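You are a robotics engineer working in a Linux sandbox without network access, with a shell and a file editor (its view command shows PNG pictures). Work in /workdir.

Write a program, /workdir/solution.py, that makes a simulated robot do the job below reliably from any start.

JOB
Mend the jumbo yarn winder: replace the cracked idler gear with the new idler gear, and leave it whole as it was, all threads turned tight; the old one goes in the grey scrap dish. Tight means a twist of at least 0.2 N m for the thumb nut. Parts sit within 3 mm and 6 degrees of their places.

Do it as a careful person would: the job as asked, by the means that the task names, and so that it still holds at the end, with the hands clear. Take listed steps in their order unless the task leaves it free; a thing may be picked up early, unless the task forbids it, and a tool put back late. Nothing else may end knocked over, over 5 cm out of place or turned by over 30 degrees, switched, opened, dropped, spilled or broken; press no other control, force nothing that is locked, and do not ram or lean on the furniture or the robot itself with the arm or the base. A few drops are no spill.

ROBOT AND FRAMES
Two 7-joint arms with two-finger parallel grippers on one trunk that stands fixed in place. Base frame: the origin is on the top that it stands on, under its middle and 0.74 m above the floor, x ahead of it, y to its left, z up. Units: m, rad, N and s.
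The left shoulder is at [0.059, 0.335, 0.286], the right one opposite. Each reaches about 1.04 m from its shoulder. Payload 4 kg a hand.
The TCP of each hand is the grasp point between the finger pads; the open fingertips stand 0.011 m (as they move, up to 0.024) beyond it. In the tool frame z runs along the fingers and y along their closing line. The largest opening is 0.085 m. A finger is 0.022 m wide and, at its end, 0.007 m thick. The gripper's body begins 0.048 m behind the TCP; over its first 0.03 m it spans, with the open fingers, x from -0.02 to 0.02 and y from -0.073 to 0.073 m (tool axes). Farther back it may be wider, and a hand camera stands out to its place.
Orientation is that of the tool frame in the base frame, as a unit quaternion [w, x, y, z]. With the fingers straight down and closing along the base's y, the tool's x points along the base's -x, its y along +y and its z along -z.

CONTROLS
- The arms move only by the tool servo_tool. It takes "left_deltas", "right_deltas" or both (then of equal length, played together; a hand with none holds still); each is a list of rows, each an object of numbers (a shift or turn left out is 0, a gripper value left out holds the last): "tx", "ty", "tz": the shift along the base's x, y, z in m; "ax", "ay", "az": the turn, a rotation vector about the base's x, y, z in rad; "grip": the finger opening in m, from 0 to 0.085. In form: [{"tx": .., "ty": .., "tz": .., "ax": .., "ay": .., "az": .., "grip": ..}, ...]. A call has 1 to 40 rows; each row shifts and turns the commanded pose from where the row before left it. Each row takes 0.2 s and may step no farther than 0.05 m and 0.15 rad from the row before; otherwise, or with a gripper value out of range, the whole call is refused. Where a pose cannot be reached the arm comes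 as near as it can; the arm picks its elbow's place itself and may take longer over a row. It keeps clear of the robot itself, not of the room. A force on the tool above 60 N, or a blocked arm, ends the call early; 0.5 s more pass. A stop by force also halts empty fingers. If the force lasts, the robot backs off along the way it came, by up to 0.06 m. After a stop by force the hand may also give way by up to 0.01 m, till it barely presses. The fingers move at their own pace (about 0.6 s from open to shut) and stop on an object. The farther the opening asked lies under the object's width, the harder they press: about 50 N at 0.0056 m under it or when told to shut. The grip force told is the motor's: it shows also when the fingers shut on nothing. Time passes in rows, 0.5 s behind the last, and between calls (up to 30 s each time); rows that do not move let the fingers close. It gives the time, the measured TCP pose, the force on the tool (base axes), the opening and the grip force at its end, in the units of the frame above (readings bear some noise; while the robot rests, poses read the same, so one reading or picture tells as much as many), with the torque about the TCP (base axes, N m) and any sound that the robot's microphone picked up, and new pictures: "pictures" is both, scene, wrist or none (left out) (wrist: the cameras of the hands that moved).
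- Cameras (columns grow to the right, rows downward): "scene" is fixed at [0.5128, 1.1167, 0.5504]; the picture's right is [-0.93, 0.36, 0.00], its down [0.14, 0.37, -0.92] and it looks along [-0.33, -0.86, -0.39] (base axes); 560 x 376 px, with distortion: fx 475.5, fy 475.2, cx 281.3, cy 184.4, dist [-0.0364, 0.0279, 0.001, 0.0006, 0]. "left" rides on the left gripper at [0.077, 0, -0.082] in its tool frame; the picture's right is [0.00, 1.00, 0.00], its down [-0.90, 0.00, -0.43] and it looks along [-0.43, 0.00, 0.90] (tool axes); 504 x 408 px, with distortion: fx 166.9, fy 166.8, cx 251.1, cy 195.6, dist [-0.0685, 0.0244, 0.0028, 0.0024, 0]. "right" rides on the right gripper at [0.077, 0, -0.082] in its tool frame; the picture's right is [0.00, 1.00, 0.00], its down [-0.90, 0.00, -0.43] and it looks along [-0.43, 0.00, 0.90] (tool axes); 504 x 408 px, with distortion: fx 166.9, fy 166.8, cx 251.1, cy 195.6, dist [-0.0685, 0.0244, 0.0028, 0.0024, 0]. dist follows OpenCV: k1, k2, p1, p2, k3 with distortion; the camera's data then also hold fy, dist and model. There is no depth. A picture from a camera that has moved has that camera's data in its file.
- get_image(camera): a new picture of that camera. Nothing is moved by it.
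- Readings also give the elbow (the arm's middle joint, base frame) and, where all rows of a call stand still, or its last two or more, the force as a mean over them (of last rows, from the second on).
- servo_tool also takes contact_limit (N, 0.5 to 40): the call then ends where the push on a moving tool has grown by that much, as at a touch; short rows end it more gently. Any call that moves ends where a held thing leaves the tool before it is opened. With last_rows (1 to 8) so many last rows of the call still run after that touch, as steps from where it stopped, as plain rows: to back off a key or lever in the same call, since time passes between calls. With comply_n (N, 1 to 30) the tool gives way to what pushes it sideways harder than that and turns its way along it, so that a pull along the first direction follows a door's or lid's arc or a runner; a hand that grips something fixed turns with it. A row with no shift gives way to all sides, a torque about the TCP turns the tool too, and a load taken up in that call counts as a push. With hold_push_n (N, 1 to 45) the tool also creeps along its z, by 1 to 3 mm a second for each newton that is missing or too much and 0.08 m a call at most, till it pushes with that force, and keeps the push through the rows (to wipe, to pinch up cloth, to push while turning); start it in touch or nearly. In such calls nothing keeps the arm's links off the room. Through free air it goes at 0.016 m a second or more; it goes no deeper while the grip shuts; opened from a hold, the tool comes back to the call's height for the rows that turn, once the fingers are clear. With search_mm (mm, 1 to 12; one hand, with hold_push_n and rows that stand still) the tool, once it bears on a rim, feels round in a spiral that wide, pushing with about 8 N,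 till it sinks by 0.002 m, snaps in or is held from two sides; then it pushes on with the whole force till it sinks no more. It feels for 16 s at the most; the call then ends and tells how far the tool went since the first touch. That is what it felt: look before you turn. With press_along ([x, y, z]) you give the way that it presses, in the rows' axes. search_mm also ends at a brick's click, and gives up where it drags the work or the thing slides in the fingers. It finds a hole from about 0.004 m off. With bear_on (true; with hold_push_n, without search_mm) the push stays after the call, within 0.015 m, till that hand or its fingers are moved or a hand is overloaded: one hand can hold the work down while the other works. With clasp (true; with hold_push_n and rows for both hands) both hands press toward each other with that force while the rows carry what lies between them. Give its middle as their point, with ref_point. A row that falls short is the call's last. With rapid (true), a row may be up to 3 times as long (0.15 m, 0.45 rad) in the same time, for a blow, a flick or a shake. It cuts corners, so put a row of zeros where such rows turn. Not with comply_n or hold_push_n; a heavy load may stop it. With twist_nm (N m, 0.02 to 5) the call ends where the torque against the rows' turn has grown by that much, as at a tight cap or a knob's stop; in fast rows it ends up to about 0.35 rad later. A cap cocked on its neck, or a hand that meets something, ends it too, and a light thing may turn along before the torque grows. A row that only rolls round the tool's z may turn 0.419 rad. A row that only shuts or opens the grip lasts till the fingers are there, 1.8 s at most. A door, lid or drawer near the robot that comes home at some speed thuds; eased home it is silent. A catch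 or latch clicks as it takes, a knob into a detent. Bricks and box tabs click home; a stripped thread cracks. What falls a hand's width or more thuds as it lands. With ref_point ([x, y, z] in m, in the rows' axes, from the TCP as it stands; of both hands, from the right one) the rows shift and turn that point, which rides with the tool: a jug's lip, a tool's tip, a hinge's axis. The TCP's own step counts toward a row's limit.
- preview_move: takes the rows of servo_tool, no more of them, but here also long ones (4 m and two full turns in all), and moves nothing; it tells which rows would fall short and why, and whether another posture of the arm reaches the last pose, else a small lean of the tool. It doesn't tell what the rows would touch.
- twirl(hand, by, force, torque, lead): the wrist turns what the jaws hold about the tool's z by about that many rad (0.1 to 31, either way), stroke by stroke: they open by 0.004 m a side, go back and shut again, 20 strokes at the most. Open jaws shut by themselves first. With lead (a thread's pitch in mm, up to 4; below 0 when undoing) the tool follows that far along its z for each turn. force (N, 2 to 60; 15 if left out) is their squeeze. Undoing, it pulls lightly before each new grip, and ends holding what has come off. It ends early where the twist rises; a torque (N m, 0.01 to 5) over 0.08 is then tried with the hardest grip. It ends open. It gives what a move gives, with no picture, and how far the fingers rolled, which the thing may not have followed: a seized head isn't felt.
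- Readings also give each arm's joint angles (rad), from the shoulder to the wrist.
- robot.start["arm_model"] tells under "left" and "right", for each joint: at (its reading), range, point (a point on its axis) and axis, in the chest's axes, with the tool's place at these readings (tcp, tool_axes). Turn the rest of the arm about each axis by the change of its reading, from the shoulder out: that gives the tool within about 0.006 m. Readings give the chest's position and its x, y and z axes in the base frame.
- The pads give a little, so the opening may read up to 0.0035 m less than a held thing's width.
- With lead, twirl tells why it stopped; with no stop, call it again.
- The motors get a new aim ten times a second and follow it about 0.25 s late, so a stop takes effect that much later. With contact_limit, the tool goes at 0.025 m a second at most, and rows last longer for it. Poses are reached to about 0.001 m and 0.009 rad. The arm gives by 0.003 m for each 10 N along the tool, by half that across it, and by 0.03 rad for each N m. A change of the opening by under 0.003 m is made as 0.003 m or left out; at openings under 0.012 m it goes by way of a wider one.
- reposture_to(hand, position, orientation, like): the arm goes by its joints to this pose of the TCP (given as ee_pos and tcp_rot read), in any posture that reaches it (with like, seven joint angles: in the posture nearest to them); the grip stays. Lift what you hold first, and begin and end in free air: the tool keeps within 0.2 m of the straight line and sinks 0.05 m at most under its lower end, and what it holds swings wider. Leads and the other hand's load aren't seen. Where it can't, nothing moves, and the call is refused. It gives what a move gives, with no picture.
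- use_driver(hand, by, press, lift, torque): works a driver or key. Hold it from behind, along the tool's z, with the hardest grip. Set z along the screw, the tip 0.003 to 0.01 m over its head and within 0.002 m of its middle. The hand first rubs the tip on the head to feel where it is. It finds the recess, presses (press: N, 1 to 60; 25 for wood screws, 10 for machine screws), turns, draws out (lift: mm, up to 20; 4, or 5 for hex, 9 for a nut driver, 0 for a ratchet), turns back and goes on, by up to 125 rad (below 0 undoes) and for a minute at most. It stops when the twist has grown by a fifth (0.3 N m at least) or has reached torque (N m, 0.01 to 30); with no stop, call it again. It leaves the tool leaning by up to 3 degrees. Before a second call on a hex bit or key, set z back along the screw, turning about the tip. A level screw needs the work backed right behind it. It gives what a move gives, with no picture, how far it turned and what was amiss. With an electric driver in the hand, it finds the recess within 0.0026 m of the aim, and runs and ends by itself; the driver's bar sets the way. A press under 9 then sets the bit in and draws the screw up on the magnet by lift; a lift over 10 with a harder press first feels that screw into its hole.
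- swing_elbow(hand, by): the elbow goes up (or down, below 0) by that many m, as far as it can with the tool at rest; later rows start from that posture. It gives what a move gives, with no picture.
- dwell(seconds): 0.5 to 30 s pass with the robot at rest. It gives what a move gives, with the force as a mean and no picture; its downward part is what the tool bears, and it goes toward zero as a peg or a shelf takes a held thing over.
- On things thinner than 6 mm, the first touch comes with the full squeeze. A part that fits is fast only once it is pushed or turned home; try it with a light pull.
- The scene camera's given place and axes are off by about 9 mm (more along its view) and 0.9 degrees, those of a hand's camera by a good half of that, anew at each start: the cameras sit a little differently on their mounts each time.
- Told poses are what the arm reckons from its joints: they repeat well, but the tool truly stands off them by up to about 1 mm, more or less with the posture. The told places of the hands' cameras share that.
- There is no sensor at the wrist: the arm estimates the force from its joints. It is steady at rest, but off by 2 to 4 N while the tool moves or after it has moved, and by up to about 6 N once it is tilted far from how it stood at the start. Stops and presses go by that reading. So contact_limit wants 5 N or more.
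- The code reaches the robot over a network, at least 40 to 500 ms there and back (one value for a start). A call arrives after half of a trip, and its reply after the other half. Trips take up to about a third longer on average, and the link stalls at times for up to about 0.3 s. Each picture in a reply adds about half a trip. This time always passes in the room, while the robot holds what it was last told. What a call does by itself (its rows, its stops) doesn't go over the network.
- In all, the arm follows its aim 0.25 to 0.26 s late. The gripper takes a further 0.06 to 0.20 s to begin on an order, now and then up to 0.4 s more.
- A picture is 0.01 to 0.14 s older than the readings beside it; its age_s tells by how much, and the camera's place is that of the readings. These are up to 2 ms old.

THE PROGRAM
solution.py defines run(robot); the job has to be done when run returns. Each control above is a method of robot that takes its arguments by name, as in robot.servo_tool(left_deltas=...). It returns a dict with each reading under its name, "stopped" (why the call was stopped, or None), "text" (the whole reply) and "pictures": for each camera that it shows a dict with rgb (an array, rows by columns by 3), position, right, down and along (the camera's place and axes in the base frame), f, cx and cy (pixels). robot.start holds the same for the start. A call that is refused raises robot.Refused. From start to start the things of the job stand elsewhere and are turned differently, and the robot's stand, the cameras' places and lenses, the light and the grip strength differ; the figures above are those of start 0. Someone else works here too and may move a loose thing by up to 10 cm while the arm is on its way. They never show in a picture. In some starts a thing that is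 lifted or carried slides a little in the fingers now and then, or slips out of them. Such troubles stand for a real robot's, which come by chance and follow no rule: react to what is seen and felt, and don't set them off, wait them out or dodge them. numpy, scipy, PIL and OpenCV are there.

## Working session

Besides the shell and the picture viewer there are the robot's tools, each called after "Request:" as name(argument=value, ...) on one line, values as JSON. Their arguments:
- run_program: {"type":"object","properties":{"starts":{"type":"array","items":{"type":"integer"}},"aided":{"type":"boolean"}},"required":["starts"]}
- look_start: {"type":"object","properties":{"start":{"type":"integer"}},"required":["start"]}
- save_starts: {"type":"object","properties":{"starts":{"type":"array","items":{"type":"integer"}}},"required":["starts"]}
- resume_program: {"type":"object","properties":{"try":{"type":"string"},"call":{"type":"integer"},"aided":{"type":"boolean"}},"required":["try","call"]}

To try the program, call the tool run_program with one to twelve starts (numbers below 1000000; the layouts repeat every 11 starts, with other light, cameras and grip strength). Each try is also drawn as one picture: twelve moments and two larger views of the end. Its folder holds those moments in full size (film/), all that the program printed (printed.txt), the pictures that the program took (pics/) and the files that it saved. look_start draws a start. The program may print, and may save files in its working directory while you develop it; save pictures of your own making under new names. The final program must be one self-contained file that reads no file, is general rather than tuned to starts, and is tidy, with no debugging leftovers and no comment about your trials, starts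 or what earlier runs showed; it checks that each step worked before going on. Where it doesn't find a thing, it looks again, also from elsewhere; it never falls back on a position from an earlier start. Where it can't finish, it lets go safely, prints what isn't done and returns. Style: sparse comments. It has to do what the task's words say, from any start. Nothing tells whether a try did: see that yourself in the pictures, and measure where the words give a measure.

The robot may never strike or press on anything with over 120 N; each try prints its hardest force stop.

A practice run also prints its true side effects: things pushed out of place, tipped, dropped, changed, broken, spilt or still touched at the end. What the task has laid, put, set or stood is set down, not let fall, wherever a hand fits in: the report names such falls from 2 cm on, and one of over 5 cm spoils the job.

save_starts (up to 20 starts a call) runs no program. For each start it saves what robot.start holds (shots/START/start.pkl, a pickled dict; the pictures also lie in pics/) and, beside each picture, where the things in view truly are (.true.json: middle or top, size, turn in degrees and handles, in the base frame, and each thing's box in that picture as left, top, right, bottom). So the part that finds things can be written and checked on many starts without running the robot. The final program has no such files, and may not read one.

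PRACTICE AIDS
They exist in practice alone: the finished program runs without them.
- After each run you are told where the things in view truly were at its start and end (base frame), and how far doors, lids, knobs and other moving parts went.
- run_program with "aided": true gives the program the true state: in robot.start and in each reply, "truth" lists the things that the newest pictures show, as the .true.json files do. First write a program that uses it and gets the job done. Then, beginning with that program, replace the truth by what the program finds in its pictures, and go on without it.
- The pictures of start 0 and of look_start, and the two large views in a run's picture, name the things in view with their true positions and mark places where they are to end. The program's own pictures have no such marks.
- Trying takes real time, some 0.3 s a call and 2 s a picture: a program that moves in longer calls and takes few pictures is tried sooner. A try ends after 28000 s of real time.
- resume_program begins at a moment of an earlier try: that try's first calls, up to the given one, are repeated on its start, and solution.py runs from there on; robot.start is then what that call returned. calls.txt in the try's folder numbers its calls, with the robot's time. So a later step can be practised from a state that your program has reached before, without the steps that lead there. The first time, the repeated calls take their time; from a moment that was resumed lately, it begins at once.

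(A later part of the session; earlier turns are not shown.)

```bash
cd /workdir && wc -l src/*.py && cat src/a_geom.py src/b_models.py
```

```text
  197 src/a_geom.py
   96 src/b_models.py
  264 src/c_vision.py
  320 src/d_arm.py
  792 src/e_job.py
 1669 total
"""Replace the cracked idler gear of the jumbo yarn winder."""
from contextlib import suppress
from copy import copy
from itertools import product

import cv2
import numpy as np
from scipy.sparse import csr_matrix
from scipy.sparse.csgraph import dijkstra
from scipy.spatial import ConvexHull
from scipy.spatial.transform import Rotation

UP = np.array([0.0, 0.0, 1.0])


class Failed(Exception):
    pass


class Hemmed(Failed):
    """The hand has no room to take a part."""

    def __init__(self, part):
        super().__init__(f'the hand does not get at the {part.name}')
        self.part = part


class Anew(Exception):
    """A part has got away or does not sit right in the fingers: the step has to begin again."""


# ---------------------------------------------------------------- poses

def pose(shift=(0, 0, 0), turn=(0, 0, 0)):
    T = np.eye(4)
    T[:3, :3] = Rotation.from_rotvec(turn).as_matrix()
    T[:3, 3] = shift
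    return T


def flat(x=0.0, y=0.0, z=0.0, yaw=0.0):
    return pose((x, y, z), (0, 0, yaw))


def apply(T, points):
    return np.asarray(points, float) @ T[:3, :3].T + T[:3, 3]


def rotvec(T):
    return Rotation.from_matrix(T[:3, :3]).as_rotvec()


def yaw_of(T):
    return np.arctan2(T[1, 0], T[0, 0])


def tilt_of(T):
    return np.arccos(np.clip(T[2, 2], -1, 1))


def apart(A, B):
    return norm(A[:3, 3] - B[:3, 3])


def wrap(angle, period=2 * np.pi):
    return (angle + period / 2) % period - period / 2


def heading(angle):
    return np.array([np.cos(angle), np.sin(angle), 0.0])


def unit(v):
    return v / np.maximum(np.linalg.norm(v, axis=-1, keepdims=True), 1e-12)


def best_of(scored):
    return max(scored, key=lambda option: option[0])


inv, norm = np.linalg.inv, np.linalg.norm
UPSIDE_DOWN, END_TO_END = pose(turn=(np.pi, 0, 0)), pose(turn=(np.pi / 2, 0, 0))


# ---------------------------------------------------------------- shapes

def drum(radius, z0, z1, x=0.0, y=0.0, top=None, sides=24):
    a = np.arange(sides) * 2 * np.pi / sides
    return np.array([(x + r * np.cos(t), y + r * np.sin(t), z)
                     for r, z in ((radius, z0), (top or radius, z1)) for t in a])


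def slab(x0, x1, y0, y1, z0, z1, corner=0.0):
    return np.vstack([drum(corner, z0, z1, x, y, sides=16)
                      for x in (x0 + corner, x1 - corner) for y in (y0 + corner, y1 - corner)])


def cog(count, root, tip, z0, z1, paint, flank=(0.0021, 0.0019, 0.0008)):
    edge = zip((root - 0.001, (root + tip) / 2, tip), flank)
    tooth = np.array([(r, s * w, z) for r, w in edge for s in (-1, 1) for z in (z0, z1)])
    teeth = [apply(flat(yaw=2 * np.pi * k / count), tooth) for k in range(count)]
    return [(solid, paint) for solid in teeth + [drum(root, z0, z1, sides=2 * count)]]


class Shape:
    """A rigid thing as a union of convex, painted solids."""

    def __init__(self, solids):
        self.solids = solids
        self.paints = np.array([paint for _, paint in solids])
        self.corners = np.vstack([points for points, _ in solids])
        planes, ends, sides, owner = [], [], [], []
        for k, (points, _) in enumerate(solids):
            hull = ConvexHull(points)
            planes.append(np.unique(hull.equations.round(7), axis=0))
            for j in range(3):
                other = hull.neighbors[:, j]
                sharp = (other > np.arange(len(other))) & (norm(hull.equations - hull.equations[other], axis=1) > 1e-6)
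                ends.append(points[np.delete(hull.simplices, j, 1)][sharp])
                sides.append(np.stack([hull.equations, hull.equations[other]], 1)[sharp])
                owner += [k] * sharp.sum()
        self.first = np.cumsum([0] + [len(p) for p in planes[:-1]])
        self.planes, self.ends, self.sides = np.vstack(planes), np.vstack(ends), np.vstack(sides)
        self.owner = np.array(owner)

    def cloud(self):
        """Points spread over the solids, close enough to test them against a map of heights."""
        middles = np.array([points.mean(0) for points, _ in self.solids])[self.owner]
        rims = np.linspace(self.ends[:, 0], self.ends[:, 1], 8)
        points = np.vstack([*rims, *((rims + middles) / 2)])
        kept = np.unique((points / 0.006).round(), axis=0, return_index=True)[1]
        return np.unique(np.vstack([points[kept], self.corners]), axis=0)

    def distance(self, points):
        """About how far the nearest of the points lies outside; below zero inside."""
        return np.maximum.reduceat(points @ self.planes[:, :3].T + self.planes[:, 3], self.first, 1).min()

    def crossings(self, eye, points, margin):
        """Per ray and solid: whether it is hit, and the share of the way to the point at which it is entered."""
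        height = self.planes @ np.r_[eye, 1] - margin
        rate = (points - eye) @ self.planes[:, :3].T
        share = -height / np.where(np.abs(rate) < 1e-12, 1e-12, rate)
        enter = np.maximum.reduceat(np.where(rate < -1e-12, share, 0), self.first, 1)
        leave = np.minimum.reduceat(np.where(rate < -1e-12, np.inf, share), self.first, 1)
        return enter < leave, enter

    def silhouette(self, eye, spacing):
        """Points on the rims of the solids as seen from eye, with their outward ways and solids."""
        facing = self.sides @ np.r_[eye, 1] > 0
        rim = np.flatnonzero(facing[:, 0] != facing[:, 1])
        a, b = self.ends[rim, 0], self.ends[rim, 1]
        out = np.cross(unit(a - eye), b - a)
        run = np.r_[0, np.cumsum(norm(out, axis=1))]
        at = np.arange(spacing / 2, run[-1], spacing)
        k = np.searchsorted(run, at) - 1
        out = unit(out) * np.sign((out * self.sides[rim, :, :3].sum(1)).sum(1))[:, None]
        share = (at - run[k]) / (run[k + 1] - run[k])
        return a[k] + share[:, None] * (b - a)[k], out[k], self.owner[rim[k]]


class Thing:
    """A shape at the pose T. It looks the same after 1 / folds of a turn."""

    def __init__(self, name, shape, T=None, folds=1):
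        self.name, self.shape, self.T, self.folds = name, shape, T, folds
        self.paint = shape.paints[0]
        self.radius = norm(shape.corners[:, :2], axis=1).max()
        self.height = shape.corners[:, 2].max()
        self.fine_turn = min(0.005 / self.radius, np.pi / 2 / folds)
        self.seated = False

    def at(self, T):
        twin = copy(self)
        twin.T = T
        return twin


class Part(Thing):
    """A thing to be handled.

    Upright, the TCP takes it at grasp (in its own frame), the jaws closing along its y on width. Lying otherwise, it
    is taken across a waist: a frame and the width along its y. It is free of the winder once it is rise above its
    seat. The rough shape leaves out what is too fine to search for."""

    def __init__(self, name, shape, seat, folds, grasp, width, rise, waists, rough=None, is_round=True):
        super().__init__(name, shape, folds=folds)
        self.seat, self.grasp, self.width, self.rise = seat, grasp, width, rise
        self.waists, self.rough, self.is_round = waists, rough or shape, is_round
        self.cloud = shape.cloud()
        self.middle = self.cloud.mean(0)
        self.size = norm(self.cloud - self.middle, axis=1).max()

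    def centre(self):
        return apply(self.T, self.middle)

    def stands(self):
        return tilt_of(self.T) < 0.25 and abs(self.T[2, 3]) < 0.006


# ---------------------------------------------------------------- the winder, about its idler pin, x toward the spindle

# Mean and spread of log(red / green), log(blue / green) and log(green), with the table as the reference.
PAINTS = {name: np.float32(tone) for name, tone in {
    'table': ((-0.12, -0.28, 4.9), (0.05, 0.055, 0.6)),
    'green': ((-0.65, -0.55, 4.6), (0.22, 0.2, 0.6)),
    'white': ((0.03, -0.12, 5.4), (0.04, 0.08, 0.3)),
    'grey': ((0.07, -0.06, 4.8), (0.045, 0.05, 0.4)),
    'wood': ((0.24, -0.5, 5.15), (0.08, 0.15, 0.35)),
    'brown': ((0.45, -0.35, 4.25), (0.14, 0.12, 0.4)),
    'brass': ((0.35, -1.1, 4.3), (0.18, 0.35, 0.5)),
    'yellow': ((0.15, -1.1, 5.0), (0.08, 0.3, 0.4)),
    'dark': ((0.1, -0.12, 3.9), (0.1, 0.12, 0.45)),
}.items()}
ANY_WAY, LEVEL = (0.01, 0.01, 0.01, 0.3, 0.3, 0.3), (0.01, 0.01, 0.01, 0, 0, 0.3)
ON_TABLE, ON_SEAT = (0.01, 0.01, 0.0005, 0, 0, 0.2), (0.0006, 0.0006, 0.0005, 0, 0, 0.2)
MOUNT_SLACK = np.array([0.004] * 3 + [0.008] * 3)

STUDS = (-0.05, 0.05)
BASE = [(slab(-0.1816, 0.148, -0.0747, 0.0747, 0.0015, 0.0176, 0.02), 'wood')]
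FRAME = Shape(BASE + [(drum(0.0054, 0.0176, 0.0202, x, y, sides=12), 'dark')
                      for x in (-0.165, 0.1082) for y in (-0.058, 0.058)]
              + [(drum(0.0093, 0.0176, 0.05, 0, y), 'wood') for y in STUDS]
              + [(drum(0.003, 0.05, 0.068, 0, y, sides=8), 'plain') for y in STUDS]
              + [(drum(0.0103, 0.0176, 0.0205), 'dark'), (drum(0.004, 0.02, 0.059, sides=8), 'plain'),
                 (drum(0.004, 0.018, 0.155, 0.13, 0.05, top=0.008, sides=8), 'plain')])
CRANK = Shape(cog(30, 0.0546, 0.063, 0.022, 0.034, 'white')
              + [(drum(0.0075, 0.0446, 0.0584), 'dark'), (drum(0.011, 0.035, 0.087, -0.042, sides=8), 'plain')])
SPINDLE = Shape(cog(10, 0.015, 0.0232, 0.022, 0.034, 'white')
                + [(drum(0.01, 0.035, 0.063, top=0.008), 'plain'),
                   (slab(-0.005, 0.005, -0.005, 0.005, 0.063, 0.079), 'plain')])
BRIDGE = Shape([(slab(-0.0147, 0.0147, -0.0638, 0.0638, 0.0003, 0.0102, 0.006), 'brown'),
                (slab(0, 0.0632, -0.0147, 0.0147, 0.0003, 0.0102, 0.006), 'brown')])
NUT = Shape([(drum(0.0129, 0.007, 0.016), 'brass'), (drum(0.008, 0, 0.007), 'brass')])
CONE = pose((0.0007, 0, 0.0324), (0, 0.2, 0))
HEAD = Shape([(drum(0.0217, 0.0005, 0.03), 'wood'), (apply(CONE, drum(0.0468, 0, 0.0035, sides=40)), 'wood'),
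              (apply(CONE, drum(0.0183, 0.0035, 0.0893, top=0.0132)), 'wood')])
DISH_FLOOR, DISH_BLOCK = 0.003, slab(-0.055, 0.055, -0.055, 0.055, 0, 0.022, 0.012)
DISH_WALLS = slab(0.052, 0.055, -0.044, 0.044, 0, 0.022), DISH_BLOCK[(DISH_BLOCK[:, :2] > 0.042).all(1)]
DISH = Shape([(DISH_BLOCK * (0.96, 0.96, DISH_FLOOR / 0.022), 'plain')]
             + [(apply(flat(yaw=k * np.pi / 2), wall), 'grey') for wall in DISH_WALLS for k in range(4)])

CRANK_SEAT, SPINDLE_SEAT = flat(-0.0866), flat(0.0466, yaw=np.pi / 10)
GEAR_SEAT, BRIDGE_SEAT, HEAD_SEAT = flat(z=0.021), flat(z=0.05), SPINDLE_SEAT @ flat(z=0.063)
NUT_SEATS = [flat(0, y, 0.06) for y in STUDS]


def joined(*placed):
    return Shape([(apply(T, points), paint) for shape, T in placed for points, paint in shape.solids])


SKETCH = joined((Shape(BASE), flat()), (Shape([(drum(0.059, 0.021, 0.035), 'white')]), CRANK_SEAT),
                (BRIDGE, BRIDGE_SEAT), (HEAD, HEAD_SEAT))


def winding_head():
    waists = [(CONE @ flat(z=0.045), 0.032), (CONE @ flat(z=0.07), 0.029), (flat(z=0.014), 0.0434)]
    return Part('winding head', HEAD, HEAD_SEAT, 1, (0.0155, 0, 0.087), 0.0325, 0.016, waists)


def thumb_nut(seat):
    waists = [(flat(z=0.0115), 0.027), (flat(z=0.008) @ END_TO_END, 0.016)]
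    return Part('thumb nut', NUT, seat, 16, (0, 0, 0.0275), 0.027, 0.008, waists)


def gear_bridge():
    waists = [(flat(x, y, 0.0052, np.pi / 2 * (y != 0)), 0.03) for x, y in ((0.034, 0), (0, 0.036), (0, -0.036))]
    return Part('gear bridge', BRIDGE, BRIDGE_SEAT, 1, (0.031, 0, 0.0255), 0.03, 0.029, waists, is_round=False)


def idler_gear(name, paint):
    hub = [(drum(0.0114, 0.01, 0.0285), paint)]
    shape, rough = cog(13, 0.021, 0.0291, 0.0014, 0.012, paint), [(drum(0.026, 0.0014, 0.012), paint)]
    waists = [(flat(z=0.0067), 0.0575), (flat(z=0.021), 0.0236), (flat(z=0.0143) @ END_TO_END, 0.0285)]
    return Part(name, Shape(shape + hub), GEAR_SEAT, 13, (0, 0, 0.041), 0.0236, 0.038, waists, Shape(rough + hub))


def fingertip(opening):
    return np.interp(opening, (0.018, 0.04, 0.06, 0.085), (0.0244, 0.0226, 0.0191, 0.0109))


def gripper(opening):
    tip, y = fingertip(opening), opening / 2
    finger = np.vstack([slab(-0.0115, 0.0115, y, y + 0.008, tip - 0.001, tip),
                        slab(-0.0115, 0.0115, y, y + 0.015, tip - 0.038, tip - 0.018)])
    link = np.vstack([slab(-0.015, 0.015, y, y + 0.022, tip - 0.05, tip - 0.036),
                      slab(-0.021, 0.021, 0.012, 0.073, -0.09, -0.055)])
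    body = np.vstack([slab(-0.02, 0.02, -0.04, 0.04, -0.06, -0.048), drum(0.04, -0.12, -0.08, sides=12)])
    return Shape([(points * (1, side, 1), 'dark') for points in (finger, link) for side in (1, -1)] + [(body, 'dark')])


def hand_cloud(opening):
    camera = slab(0.055, 0.108, -0.022, 0.022, -0.12, -0.068)
    return Shape(gripper(opening).solids + [(camera, 'dark'), (drum(0.06, -0.3, -0.13, sides=12), 'white')]).cloud()
```

```bash
cd /workdir && cat src/c_vision.py
```

```text
# ---------------------------------------------------------------- pictures

def sample(image, uv, how=cv2.INTER_LINEAR):
    uv = np.asarray(uv, np.float32)
    rows = uv.reshape(-1, uv.shape[-2], 2)
    return cv2.remap(image, rows, None, how).reshape(uv.shape[:-1] + image.shape[2:])


class View:
    """A picture with its camera; mount is the shared correction of where that camera sits."""

    def __init__(self, picture, mount, blockers=()):
        axes = np.stack([picture['right'], picture['down'], picture['along']], 1)
        self.told = pose(picture['position'], Rotation.from_matrix(axes).as_rotvec())
        self.mount, self.blockers = mount, list(blockers)
        self.focal = np.array([picture['f'], picture['fy']])
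        self.centre = np.array([picture['cx'], picture['cy']])
        self.dist = picture['dist']
        rgb = cv2.GaussianBlur(picture['rgb'].astype(np.float32), (0, 0), 0.7)
        self.size = np.array(rgb.shape[1::-1])
        r, g, b = cv2.split(rgb)
        light = (r + g + b) / 3
        bands = cv2.merge([light, 2 * (r - g), 1.5 * (b - g)])
        level = cv2.GaussianBlur(light, (0, 0), 3)[..., None] + 40
        self.slopes = [cv2.Scharr(bands, -1, dx, 1 - dx) / 32 / level for dx in (1, 0)]
        log = np.log(rgb + 4)
        tone = np.dstack([log[..., 0] - log[..., 1], log[..., 2] - log[..., 1], log[..., 1]])
        green = (np.abs(tone[..., :2] - PAINTS['table'][0][:2]) < 0.13).all(-1)
        if green.sum() > 1000:
            tone += np.float32(PAINTS['table'][0] - np.median(tone[green], 0))
        self.tone = tone
        odds = {name: np.exp(-0.5 * (((tone - mean) / spread) ** 2).sum(-1)) / np.sqrt(np.prod(spread))
                for name, (mean, spread) in PAINTS.items()}
        total = sum(odds.values()) + 0.1
        self.paint = {name: np.float32(o / total) for name, o in odds.items()}
        self.paint['grey'] += self.paint['dark']
        self.paint['bare'] = np.float32((self.paint['table'] > 0.3) | (g > 240))
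        self.paint['glare'] = cv2.dilate(cv2.erode(np.float32(g > 240), np.ones((19, 19))), np.ones((27, 27)))
        self.hollow = np.clip((1 - (light + 2) / (np.float32(cv2.medianBlur(np.uint8(light), 11)) + 2)) / 0.3, 0, 1)

    def camera(self, nudge=np.zeros(6)):
        return self.told @ pose(*np.split(self.mount + nudge, 2))

    def project(self, points, camera=None):
        p = apply(inv(self.camera() if camera is None else camera), points)
        x, y = np.moveaxis(np.clip(p[..., :2] / np.maximum(p[..., 2:], 1e-3), -9, 9), -1, 0)
        k1, k2, p1, p2, k3 = self.dist
        r = x * x + y * y
        gain = 1 + r * (k1 + r * (k2 + r * k3))
        return np.stack([x * gain + 2 * p1 * x * y + p2 * (r + 2 * x * x),
                         y * gain + p1 * (r + 2 * y * y) + 2 * p2 * x * y], -1) * self.focal + self.centre

    def sees(self, points, others=(), margin=0.001):
        eye, uv = self.camera()[:3, 3], self.project(points)
        clear = ((uv > 4) & (uv < self.size - 5)).all(-1)
        for thing in self.blockers + list(others):
            back = inv(thing.T)
            hit, enter = thing.shape.crossings(apply(back, eye), apply(back, points[clear]), margin)
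            clear[clear] = ~(hit & (enter < 1)).any(1)
        return clear

    def single_out(self, paint, things):
        """Mark as 'new' what neither the table nor these things explain, and let that stand for the paint."""
        solids = [(apply(thing.T, points), own) for thing in things for points, own in thing.shape.solids]
        names, back = ['table', *sorted({own for _, own in solids})], inv(self.camera())
        drawn = np.zeros(self.tone.shape[:2], np.uint8)
        for points, own in sorted(solids, key=lambda solid: solid[0][:, 2].max()):
            if (apply(back, points)[:, 2] > 0.01).all():
                cv2.fillConvexPoly(drawn, cv2.convexHull(self.project(points).astype(np.int32)), names.index(own))
        known, alike = np.zeros((2, *drawn.shape), np.float32)
        plain = {'table': np.maximum(self.paint['table'], self.paint['bare'] * self.paint['glare']), 'plain': 1}
        for k in np.unique(drawn):
            near = cv2.dilate(np.uint8(drawn == k), np.ones((5, 5)))
            off = (((self.tone - np.median(self.tone[drawn == k], 0)) / (0.2, 0.3, 1.0)) ** 2).sum(-1)
            known = np.maximum(known, np.float32(near * plain.get(names[k], np.clip(1.5 - off / 2, 0, 1))))
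            alike += near * (names[k] == paint)
        own = np.clip(2 * self.paint[paint] - 0.4, 0, 1)
        self.paint['new'], self.paint[paint] = np.maximum(1 - known, own - alike), np.maximum(1 - known, own)

    def outline(self, shape, T, others=(), spacing=2.5):
        """The rim points of a shape that should show as edges: points (its frame), normals (picture), paints."""
        eye = self.camera()[:3, 3]
        pixel = norm(T[:3, 3] - eye) / self.focal[0]
        points, out, owner = shape.silhouette(apply(inv(T), eye), spacing * pixel)
        world, paints = apply(T, points), shape.paints[owner]
        keep = self.sees(world) & (paints != 'plain')
        for other, place in [(shape, T)] + [(t.shape, t.T) for t in others]:
            back, k = inv(place), np.flatnonzero(keep)
            hit, enter = other.crossings(apply(back, eye), apply(back, world[k]), 0.0008)
            hides = (1 - enter) * norm(world[k] - eye, axis=1)[:, None] > 0.002
            if place is T:
                hides |= shape.paints == paints[k, None]
                hides[np.arange(len(k)), owner[k]] = False
            keep[k] = ~(hit & hides).any(1)
        points, out, world = points[keep], out[keep] @ T[:3, :3].T, world[keep]
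        uv = self.project(world)
        along = unit(self.project(world + 1e-4 * np.cross(out, unit(world - eye))) - uv)
        normal = along[:, ::-1] * (1, -1)
        normal *= np.sign(((self.project(world + 1e-4 * out) - uv) * normal).sum(1))[:, None]
        return points, normal, paints[keep]

    def edges(self, uv, normal, paints, gap=2.0):
        """At uv (..., n, 2): the slope across each rim, and how far its paint lies inside and not outside."""
        slope = sum(sample(s, uv, cv2.INTER_CUBIC) * normal[:, k, None] for k, s in enumerate(self.slopes))
        step = np.zeros(uv.shape[:-1])
        for name in set(paints):
            k = paints == name
            inside, outside = (sample(self.paint[name], uv[..., k, :] + s * normal[k]) for s in (-gap, gap))
            step[..., k] = inside - outside
        return norm(slope, axis=-1), step

    def match(self, thing, others, reach):
        points, normal, paints = self.outline(thing.shape, thing.T, others)
        if len(points) < 5:
            return None
        uv = self.project(apply(thing.T, points))
        offsets = np.arange(-reach - 0.5, reach + 0.6, 0.5)
        slope, step = self.edges(uv + offsets[:, None, None] * normal, normal, paints)
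        peak = (slope[1:-1] >= slope[:-2]) & (slope[1:-1] > slope[2:])
        worth = (slope / (slope + 0.04) * (0.3 + 0.7 * np.maximum(step, 0)))[1:-1] * peak
        best = (worth * np.exp(-0.5 * (offsets[1:-1, None] / reach) ** 2)).argmax(0)
        k = np.arange(len(points))
        a, b, c = (slope[best + j, k] for j in range(3))
        offset = offsets[best + 1] + 0.25 * np.clip((a - c) / np.minimum(a - 2 * b + c, -1e-9), -1, 1)
        return points, uv + offset[:, None] * normal, normal, worth[best, k]


def fit(things, views, slack, others=(), reaches=(4, 3, 2, 1.5), frame=None, calibrate=False):
    """Move things as one (and the camera's mount) till their rims lie on edges; gives the share of rim that does.

    slack is how far they are expected to be off, along and about the axes of frame."""
    frame = things[0].T if frame is None else frame
    local = [inv(frame) @ thing.T for thing in things]
    slack = np.r_[slack, MOUNT_SLACK * calibrate]
    free, x, share = np.flatnonzero(slack), np.zeros(12), 0.0
    mount = views[0].mount

    def misses(x):
        T = frame @ pose(x[:3], x[3:6])
        return np.concatenate([((view.project(apply(T @ own, points), view.camera(x[6:])) - edge) * normal).sum(1)
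                               for view, own, points, edge, normal, _ in found])

    for reach in reaches:
        found = [(view, own, *match) for view in views for thing, own in zip(things, local)
                 if (match := view.match(thing, [t for t in (*things, *others) if t is not thing], reach))]
        if not found:
            return 0.0
        worth = np.concatenate([match[-1] for match in found])
        slopes = np.stack([(misses(x + 1e-5 * np.eye(12)[k]) - misses(x)) / 1e-5 for k in free], 1)
        for scale in (1.0, 0.6, 0.4, 0.3):
            miss = misses(x)
            weight = worth / (1 + (miss / (scale * reach)) ** 2) ** 2
            prior = (x + np.r_[np.zeros(6), mount])[free] / slack[free] ** 2
            x[free] -= np.linalg.solve(slopes.T * weight @ slopes + np.diag(slack[free] ** -2),
                                       slopes.T @ (weight * miss) + prior)
        share = np.mean(np.minimum(worth / 0.3, 1) * (np.abs(misses(x)) < 1))
        for thing, own in zip(things, local):
            thing.T = frame @ pose(x[:3], x[3:6]) @ own
        mount += x[6:]
        x[6:] = 0
    return share


def cells(x0, x1, y0, y1, pitch):
    return np.stack(np.meshgrid(np.arange(x0, x1, pitch), np.arange(y0, y1, pitch), [0.0], indexing='ij'), -1)[:, :, 0]


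def painted(views, paint, points, others=()):
    """Per view and point: how much the picture shows that paint there, or nan where it doesn't show the point."""
    line = points.reshape(-1, 3)
    maps = [np.where(view.sees(line, others).reshape(points.shape[:2]),
                     sample(view.paint[paint], view.project(points)), np.nan) for view in views]
    return np.array(maps)


def patches(views, paint, radius, heights, centre, span, others=()):
    """The places at these heights where a patch of that paint and size is seen, the plainest first."""
    pitch = max(radius / 5, 0.004)
    grid, worths = cells(centre[0] - span, centre[0] + span, centre[1] - span, centre[1] + span, pitch), []
    for height in heights:
        maps = painted(views, paint, grid + height * UP, others)
        mean = np.nansum(maps, 0) / (np.isfinite(maps).sum(0) + 0.5)
        worths.append(np.subtract(*(cv2.GaussianBlur(mean, (0, 0), blur * radius / pitch) for blur in (0.6, 1.5))))
    worth, grid[..., 2] = np.max(worths, 0), np.array(heights)[np.argmax(worths, 0)]
    peaks = (worth >= cv2.dilate(worth, np.ones((7, 7)))) & (worth > 0.02)
    return grid[peaks][np.argsort(-worth[peaks])]


def ranked(shape, views, guesses, shifts, others, gap):
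    """Each guessed pose at its best shift, with how well its rims match there; the best first."""
    found = []
    for T in guesses:
        total, count = np.zeros(len(shifts)), 10.0
        for view in views:
            points, normal, paints = view.outline(shape, T, others, spacing=1.5 * gap)
            if len(points) > 4:
                uv = view.project(apply(T, points) + shifts[:, None])
                slope, step = view.edges(uv, normal, paints, gap)
                total += (0.7 * step + 0.3 * slope / (slope + 0.04)).sum(1)
                count += len(points)
        found.append((total.max() / count, pose(shifts[total.argmax()]) @ T))
    return sorted(found, key=lambda option: -option[0])


def search(shape, views, guesses, others=(), span=0.012, gap=2.0):
    """The best of the guessed poses, each shifted about on the table, and how well its rims match."""
    shifts = cells(-span, span * 1.01, -span, span * 1.01, span / 4).reshape(-1, 3)
    return best_of([(0.0, None), *ranked(shape, views, guesses, shifts, others, gap)])


def turns(spot, folds, step, rest=np.eye(4)):
    return [flat(*spot[:2], 0, yaw) @ rest for yaw in np.arange(0, 2 * np.pi / folds - 1e-6, step)]


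def cube(span, count):
    return np.stack(np.meshgrid(*[np.linspace(-span, span, count)] * 3), -1).reshape(-1, 3)


def tumbles(count):
    """Turns spread evenly over all the ways to lie."""
    k = np.arange(count) + 0.5
    angles = np.stack([2.399963 * k, np.arccos(1 - 2 * k / count), 2.602581 * k], 1)
    return [pose(turn=turn) for turn in Rotation.from_euler('ZYZ', angles).as_rotvec()]


def likeness(part, views, others):
    """What speaks for a part's pose besides its rims: it shows there, rests on something, and its bore is dark."""
    points = apply(part.T, part.cloud)
    gap = min(points[:, 2].min(), *(thing.shape.distance(apply(inv(thing.T), points)) for thing in others))
    shown = painted(views, part.paint, points[None], others)
    dark = []
    for view in views if part.folds > 1 else ():
        for z, out in ((0.0, -0.002), (part.height, 0.002)):
            if view.sees(apply(part.T, [(0, 0, z + out)]), [part, *others])[0]:
                dark += list(sample(view.hollow, view.project(apply(part.T, [(0, 0, z)]))))
    is_twin = any(norm(thing.centre() - part.centre()) < 0.01 for thing in others if thing.shape is part.shape)
    return (0.15 * np.mean(dark or 0) - 30 * max(0, abs(gap) - 0.0015) - is_twin
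            - max(0, 0.65 - np.nansum(shown) / (np.isfinite(shown).sum() + 0.2 * len(points))))


def any_pose(part, views, spot, others):
    """The pose, however tilted, in which a part near that spot suits the pictures best, after how well it does."""
    def about(point, turns):
        return [pose(point) @ T @ pose(-part.middle) for T in turns]

    def refined(guesses, slack=ANY_WAY, bonus=0.0):
        trial = part.at(ranked(part.shape, views, guesses, cube(gap * pixel, 5), (), 2.0)[0][1])
        share = fit([trial], views, slack, others, (gap + 1, gap, 3, 2, 1.5), trial.T @ pose(part.middle))
        return share + likeness(trial, views, others) + bonus, trial.T

    pixel = np.mean([norm(spot - view.told[:3, 3]) / view.focal[0] for view in views])
    gap, axis = max(2.0, part.size / 10 / pixel), part.waists[0][0]
    spins = [axis @ T @ inv(axis) for T in turns((0, 0), part.folds, 1 / part.folds if part.is_round else 7)]
    over = axis @ UPSIDE_DOWN @ inv(axis)
    guesses = about(spot, tumbles(200 if part.is_round else 800))
    starts = ranked(part.rough, views, guesses, cube(0.004 + 0.35 * part.size, 7), (), gap)[:8]
    best = best_of(refined([T @ spin for spin in spins]) for _, T in starts)
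    levels = [about(apply(best[1], part.middle), turns((0, 0), part.folds, part.fine_turn, side))
              for side in (np.eye(4), UPSIDE_DOWN)]
    score, T = best_of([best, refined([best[1] @ over @ spin for spin in spins]),
                        *(refined(guesses, LEVEL, 0.1) for guesses in levels)])
    return score, T @ over if not part.is_round and tilt_of(T) > np.pi / 2 else T
```

```bash
cd /workdir && cat src/d_arm.py
```

```text
# ---------------------------------------------------------------- the arm

WRIST = np.array([0, 0, -0.3095])
UPPER_ARM, FOREARM, NEAREST, FARTHEST = 0.421, 0.314, 0.25, 0.715
OPEN = 0.085


def upright(x, y, z, yaw):
    """The tool pointing down, with its camera toward yaw."""
    return flat(x, y, z, yaw) @ UPSIDE_DOWN


def raised(T, height):
    return pose(height * UP) @ T


def turned(T, turn, point):
    return pose(point, turn) @ pose(-np.asarray(point)) @ T


def tool_yaw(T):
    return np.arctan2(T[0, 1], -T[1, 1])


def lean_of(T):
    return np.arccos(np.clip(-T[2, 2], -1, 1))


class Arm:
    def __init__(self, robot, hand):
        self.robot, self.hand = robot, hand
        start, model = robot.start, robot.start['arm_model'][hand]
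        self.shoulder = np.array(model['point'][1]) @ start['chest axes'] + start['chest position']
        self.roll_sign = -np.sign(np.dot(model['axis'][6], model['tool_axes'][2]))
        self.swing_sign = np.sign(model['axis'][0][2])
        self.mount = np.zeros(6)
        self.read(start)
        self.first_view = View(start['pictures'][hand], self.mount, [Thing('hand', gripper(self.opening), self.T)])
        self.camera_to_tool = inv(self.first_view.told) @ self.T

    def read(self, reply, aim=None):
        """Take in a reply. The commanded pose isn't told, so it is tracked from the rows and the readings."""
        turn = Rotation.from_quat(np.roll(reply[self.hand + '_tcp_rot'], -1)).as_rotvec()
        self.T = pose(reply[self.hand + '_ee_pos'], turn)
        self.opening = reply[self.hand + '_gripper_width']
        self.joints = np.array(reply[self.hand + '_joint angles'])
        self.elbow, self.torque = reply[self.hand + '_elbow'], reply[self.hand + '_wrist_torque'][2]
        self.stopped = reply.get('stopped')
        if aim is None or self.stopped or apart(self.T, aim) > 0.0015:
            self.aim, self.trust = self.T, 0.5
        else:
            off = inv(aim) @ self.T
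            self.aim = aim @ pose(self.trust * off[:3, 3], self.trust * rotvec(off))
            self.trust = max(0.25, self.trust / (1 + self.trust))

    def move(self, *targets, step=0.03, turn=0.14, grip=None, **options):
        """Go straight through the target poses; false if the move was stopped or fell short."""
        rows, aims, at = [], [], self.aim
        for target in targets:
            shift, spin = target[:3, 3] - at[:3, 3], rotvec(target @ inv(at))
            count = int(max(1, np.ceil(norm(shift) / step), np.ceil(norm(spin) / turn)))
            for k in range(1, count + 1):
                rows.append(dict(zip(('tx', 'ty', 'tz', 'ax', 'ay', 'az'), (np.r_[shift, spin] / count).tolist())))
                aims.append(turned(pose(shift * k / count) @ at, spin * k / count, at[:3, 3] + shift * k / count))
            at = target
        if grip is not None:
            rows[0]['grip'] = float(grip)
        for k in range(0, len(rows), 40):
            aim = aims[k:k + 40][-1]
            self.read(self.robot.servo_tool(**{self.hand + '_deltas': rows[k:k + 40]}, **options), aim)
            if self.stopped or apart(self.T, aim) > 0.01:
                return False
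        return True

    def grip(self, opening):
        self.read(self.robot.servo_tool(**{self.hand + '_deltas': [{'grip': float(opening)}]}), self.aim)

    def roll(self, angle, advance=0.0, step=0.4, **options):
        """Turn about the tool's z, anticlockwise from above, and rise by advance."""
        count = int(np.ceil(abs(angle) / step))
        return self.move(*[self.aim @ flat(z=-advance * k / count, yaw=-angle * k / count)
                           for k in range(1, count + 1)], turn=0.41, **options)

    def rolling_torque(self):
        """The mean torque about the vertical while the tool rolls on clockwise."""
        torques = []
        for _ in range(6):
            self.roll(-0.06)
            torques.append(self.torque)
        return np.mean(torques[1:])

    def wound_up(self):
        """Whether the shoulder or the wrist has flipped over, so that its joints stand the long way round."""
        first, _, third, _, fifth = np.abs(self.joints[:5])
        return first + third > 3.5 or first > 2.9 or fifth > 2.3

    def unwind(self):
        like = self.joints * (0, 0, 0, 1, 0, 1, 0)
        like[[0, 6]] = self.swing_sign * self.bearing(self.T[:3, 3]), self.roll_sign * self.twist(self.T)
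        orientation = np.roll(Rotation.from_matrix(self.T[:3, :3]).as_quat(), 1)
        with suppress(self.robot.Refused):
            self.read(self.robot.reposture_to(hand=self.hand, position=self.T[:3, 3].tolist(),
                                              orientation=orientation.tolist(), like=like.tolist()))

    def keep_elbow_up(self):
        if self.elbow[2] < 0.52:
            with suppress(self.robot.Refused):
                self.read(self.robot.swing_elbow(hand=self.hand, by=0.25), self.aim)

    def look(self):
        view = View(self.robot.get_image(camera=self.hand)['pictures'][self.hand], self.mount)
        view.tool = view.told @ self.camera_to_tool
        view.blockers.append(Thing('hand', gripper(self.opening), view.tool))
        return view

    def bearing(self, point):
        return np.arctan2(point[..., 1] - self.shoulder[1], point[..., 0] - self.shoulder[0])

    def twist(self, T):
        """How far the wrist is rolled from the middle of its range at that pose."""
        return wrap(tool_yaw(T) - self.bearing(T[:3, 3]))

    def twist_now(self):
        about = 1.2 * self.roll_sign * self.joints[6]
        return about + wrap(self.twist(self.aim) - about)

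    def works_at(self, point):
        out = norm((point - self.shoulder)[:2])
        return 0.1 < out < 0.8 and abs(self.bearing(point)) < 2.2 and norm(point[:2] + (0.15, 0)) > 0.22

    def fold(self, wrists):
        """How far the wrist has to rise from these places for the arm to fold that far."""
        wrists = wrists - self.shoulder
        return np.sqrt(np.maximum(NEAREST ** 2 - norm(wrists[..., :2], axis=-1) ** 2, 0)) - wrists[..., 2]

    def reaches(self, T):
        return NEAREST <= norm(apply(T, WRIST) - self.shoulder) <= FARTHEST

    def strain(self, T):
        """How near a leaning tool brings the wrist to its limits or to being straight; 0 while it is well clear."""
        if not self.reaches(T):
            return np.inf
        wrist = apply(T, WRIST)
        far = norm(wrist - self.shoulder)
        dip = (np.arccos((far ** 2 + FOREARM ** 2 - UPPER_ARM ** 2) / (2 * far * FOREARM))
               - np.arcsin((wrist - self.shoulder)[2] / far))
        forearm = upright(0, 0, 0, self.bearing(wrist) + np.pi) @ pose(turn=(0, dip - np.pi / 2, 0))
        swing, bend, roll = Rotation.from_matrix((inv(forearm) @ T @ flat(yaw=np.pi))[:3, :3]).as_euler('ZYZ')
        over = np.maximum([abs(swing) - 1.5, abs(bend - 1.15) - 0.65, abs(roll) - 2.5], 0)
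        return 25 * lean_of(T) * (over ** 2).sum() + 20 * max(0, abs(self.twist(T)) - 2.65)

    def leaned(self, T, pivot):
        """T, leaned about pivot toward or away from the shoulder no more than it takes to be in reach."""
        axis = heading(self.bearing(pivot) + np.pi / 2)
        for angle in sorted(np.radians(np.arange(-45, 45, 0.5)), key=abs):
            if self.reaches(leaning := turned(T, angle * axis, pivot)):
                return leaning
        raise Failed('a place is out of reach')

    def turn_to(self, goal):
        """The tool's turn on the way to goal that keeps the wrist within its range."""
        return self.twist(goal) + self.bearing(goal[:3, 3]) - self.twist_now() - self.bearing(self.aim[:3, 3])

    def direct(self, goal):
        """A track of (turn, x, y) to goal that only skirts the shoulder."""
        points = np.linspace(self.aim[:3, 3], goal[:3, 3]) - self.shoulder
        out = norm(points[:, :2], axis=1)
        points = points * np.maximum(1, min(out[0], out[-1], 0.3) / out)[:, None] + self.shoulder
        swing = self.bearing(points) - self.bearing(points[0])
        return np.c_[swing + np.linspace(0, self.turn_to(goal) - swing[-1]), points[:, :2]]

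    def route(self, goal, track=None):
        """Evenly spaced poses from here to goal, along a track."""
        track = self.direct(goal) if track is None else track
        first, last = (np.r_[T[2, 3], rotvec(inv(upright(0, 0, 0, tool_yaw(T))) @ T)] for T in (self.aim, goal))
        run = np.r_[0, np.cumsum(np.abs(np.diff(track, axis=0) / (0.12, 0.018, 0.018)).max(1))] + 1e-9
        poses = []
        for share in np.linspace(0, 1, int(run[-1] + norm((last - first)[1:]) / 0.2) + 2):
            turn, x, y = (np.interp(share * run[-1], run, values) for values in track.T)
            z, *lean = first + share * (last - first)
            poses.append(upright(x, y, z, tool_yaw(self.aim) + turn) @ pose(turn=lean))
        return poses


# ---------------------------------------------------------------- the table

class Bench:
    """Where the table is bare, and how high the things on it stand."""

    PITCH, CORNER, STEP, TALLEST = 0.005, np.array([-0.5, -1.1]), 0.02, 0.28

    def __init__(self, columns):
        self.grid = cells(self.CORNER[0], 1.2, self.CORNER[1], 1.1, self.PITCH)
        self.columns = np.any([norm((self.grid - column)[..., :2], axis=-1) < 0.05 for column in columns], 0)
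        self.top = np.zeros(self.grid.shape[:2], bool)
        self.clutter = np.zeros(self.grid.shape[:2], np.float32)
        self.glare, self.trims = np.zeros(self.top.shape), 0
        self.see_through = np.zeros((round(self.TALLEST / self.STEP), *self.top.shape), int)

    def index(self, points, cell_map):
        size = np.array(cell_map.shape)
        k = (points[..., :2] - self.CORNER) / self.PITCH * size / self.top.shape
        return tuple(np.moveaxis(np.clip(k.round().astype(int), 0, size - 1), -1, 0))

    def grown(self, cell_map, margin):
        size = 2 * round(margin / self.PITCH * len(cell_map) / len(self.top)) + 1
        return cv2.dilate(np.float32(cell_map), cv2.getStructuringElement(cv2.MORPH_ELLIPSE, (size, size)))

    def heights(self, things, zoom=1):
        tops = np.zeros(zoom * np.array(self.top.shape), np.float32)
        for thing in things:
            faces = np.split(thing.shape.planes @ inv(thing.T), thing.shape.first[1:])
            for (points, _), planes in zip(thing.shape.solids, faces):
                points, roofs = apply(thing.T, points), planes[planes[:, 2] > 0.3]
                rim = np.stack(self.index(points, tops), 1).astype(np.int32)
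                window = np.zeros(np.ptp(rim, axis=0)[::-1] + 1, np.uint8)
                under = np.argwhere(cv2.fillConvexPoly(window, cv2.convexHull(rim - rim.min(0)), 1).T) + rim.min(0)
                levels = -((under * self.PITCH / zoom + self.CORNER) @ roofs[:, :2].T + roofs[:, 3]) / roofs[:, 2]
                k = tuple(under.T)
                tops[k] = np.maximum(tops[k], levels.min(1, initial=points[:, 2].max()))
        return tops

    def survey(self, views, things):
        """What is neither table nor one of the things is clutter, as high as no picture sees the table through it.

        A patch of glare with no clutter next to it is taken to be flat."""
        for level, count in enumerate(self.see_through):
            count += (painted(views, 'table', self.grid + level * self.STEP * UP) > 0.5).sum(0)
        self.glare += np.nansum(painted(views, 'glare', self.grid) - 0.35, 0)
        known = self.grown(self.heights(things) > 0, 0.015) > 0
        bare = cv2.morphologyEx(np.uint8(self.see_through[0] >= 2), cv2.MORPH_OPEN, np.ones((3, 3)))
        labels = cv2.connectedComponents(np.uint8(bare | known))[1]
        joined_up = labels == labels[self.index(things[0].T[:3, 3], labels)]
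        rim = cv2.convexHull(np.argwhere(joined_up & (bare > 0))[:, ::-1].astype(np.int32))
        self.top = cv2.fillConvexPoly(np.zeros_like(bare), rim, 1) > 0
        strange = cv2.morphologyEx(np.uint8(self.top & ~joined_up), cv2.MORPH_OPEN, np.ones((5, 5))) > 0
        self.clutter[:] = 0.01 * strange
        strange &= self.grown(cv2.erode(np.uint8(strange & (self.glare <= 0)), np.ones((5, 5))), 0.05) > 0
        for level, count in enumerate(self.see_through[1:], 2):
            self.clutter[strange & (count == 0) | self.columns] = level * self.STEP

    def terrain(self, things, margin, zoom=1):
        clutter = np.kron(self.grown(self.clutter, max(margin, 0.015)), np.ones((zoom, zoom), np.float32))
        return np.maximum(self.grown(self.heights(things, zoom), margin), clutter)

    def clearance(self, terrain, points, table=True):
        below = terrain[self.index(points, terrain)]
        return np.min(points[:, 2] - below, where=table | (below > 0), initial=1.0)

    def is_top(self, point):
        return self.top[self.index(point, self.top)]

    def is_bare(self, view, spot, radius, others):
        """Whether a picture shows only table about a spot."""
        near = self.grid[norm(self.grid - spot, axis=-1) < radius]
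        return (painted([view], 'table', near[None], others) < 0.2).sum() < 20

    def avoid(self, spot, radius):
        self.clutter = np.maximum(self.clutter, np.float32(0.03) * (norm(self.grid - spot, axis=-1) < radius))

    def trim(self):
        """Take some of the margin off the clutter; false if none is left."""
        self.trims += 1
        if self.trims <= 2:
            self.clutter = -self.grown(-self.clutter, 0.015)
        return self.trims <= 2

    def room(self, blocked):
        return cv2.distanceTransform(np.uint8(~blocked), cv2.DIST_L2, 5) * self.PITCH


class Ways:
    """The best ways to carry a load from where it is: short, low over the table, and away from its edges."""

    PITCH, HALF = np.array([0.3, 0.015, 0.015]), np.array([18, 36, 36])  # in turn, x and y

    def __init__(self, arm, bench, things, load, hand):
        self.arm, self.start = arm, np.r_[0, arm.aim[:2, 3]]
        size = 2 * self.HALF + 1
        self.nodes = self.start + self.PITCH * (np.moveaxis(np.indices(size), 0, -1) - self.HALF)
        places, terrain = self.nodes[0][..., [1, 2, 0]] * (1, 1, 0), bench.terrain(things, 0.025)
        ground, edges = (cell_map[bench.index(places, cell_map)] for cell_map in (terrain, bench.room(~bench.top)))
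        grounded = pose(-np.r_[self.start[1:], apply(arm.aim, load)[:, 2].min()]) @ arm.aim
        body, lifts, barred = apply(grounded, np.vstack([load, hand])), [], []
        for turn in self.nodes[:, 0, 0, 0]:
            points = apply(flat(yaw=turn), body[body[:, 2].argsort()])
            columns, lowest = np.unique((points[:, :2] / self.PITCH[1:]).round().astype(int), True, axis=0)
            needs = [np.roll(ground, -column, (0, 1)) - z for column, z in zip(columns, points[lowest, 2])]
            wrists = places + apply(flat(yaw=turn) @ grounded, WRIST)
            twists = arm.twist_now() + turn + arm.bearing(arm.aim[:3, 3]) - arm.bearing(places)
            lifts.append(np.max(needs + [arm.fold(wrists)], 0))
            barred.append((np.abs(twists) > 2.75) | (norm(wrists - arm.shoulder, axis=-1) > FARTHEST))
        risks = (0.02 + np.array(lifts) + 0.5 * np.maximum(0.1 - edges, 0) + barred).ravel()
        index = np.arange(risks.size).reshape(size)
        steps = np.array([(1, 0, 0), (0, 1, 0), (0, 0, 1), (0, 1, 1), (0, 1, -1)])
        tails = np.tile(index[:-1, :-1, 1:-1].reshape(-1, 1), len(steps))
        heads = tails + steps @ (size[1] * size[2], size[2], 1)
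        rows = norm(steps * (2, 0.75, 0.75), axis=1) + np.abs(risks[tails] - risks[heads]) / 0.04
        graph = csr_matrix(((rows * (risks[tails] + risks[heads]) / 2).ravel(), (tails.ravel(), heads.ravel())),
                           (risks.size,) * 2)
        self.prices, self.before = dijkstra(graph, False, risks.size // 2, return_predecessors=True)

    def node(self, turn, points):
        cell = (np.stack(np.broadcast_arrays(turn, points[..., 0], points[..., 1]), -1) - self.start) / self.PITCH
        return np.ravel_multi_index(np.moveaxis(cell.round().astype(int) + self.HALF, -1, 0), 2 * self.HALF + 1, 'clip')

    def price(self, goal):
        return self.prices[self.node(self.arm.turn_to(goal), goal[:3, 3])]

    def track(self, goal):
        end = np.r_[self.arm.turn_to(goal), goal[:2, 3]]
        trail = [self.node(end[0], end[1:])]
        while self.before[trail[0]] >= 0:
            trail.insert(0, self.before[trail[0]])
        track = np.vstack([self.start, self.nodes.reshape(-1, 3)[trail[1:-1]], end])
        for _ in range(3):
            track[1:-1] = (track[:-2] + 2 * track[1:-1] + track[2:]) / 4
        return track
```

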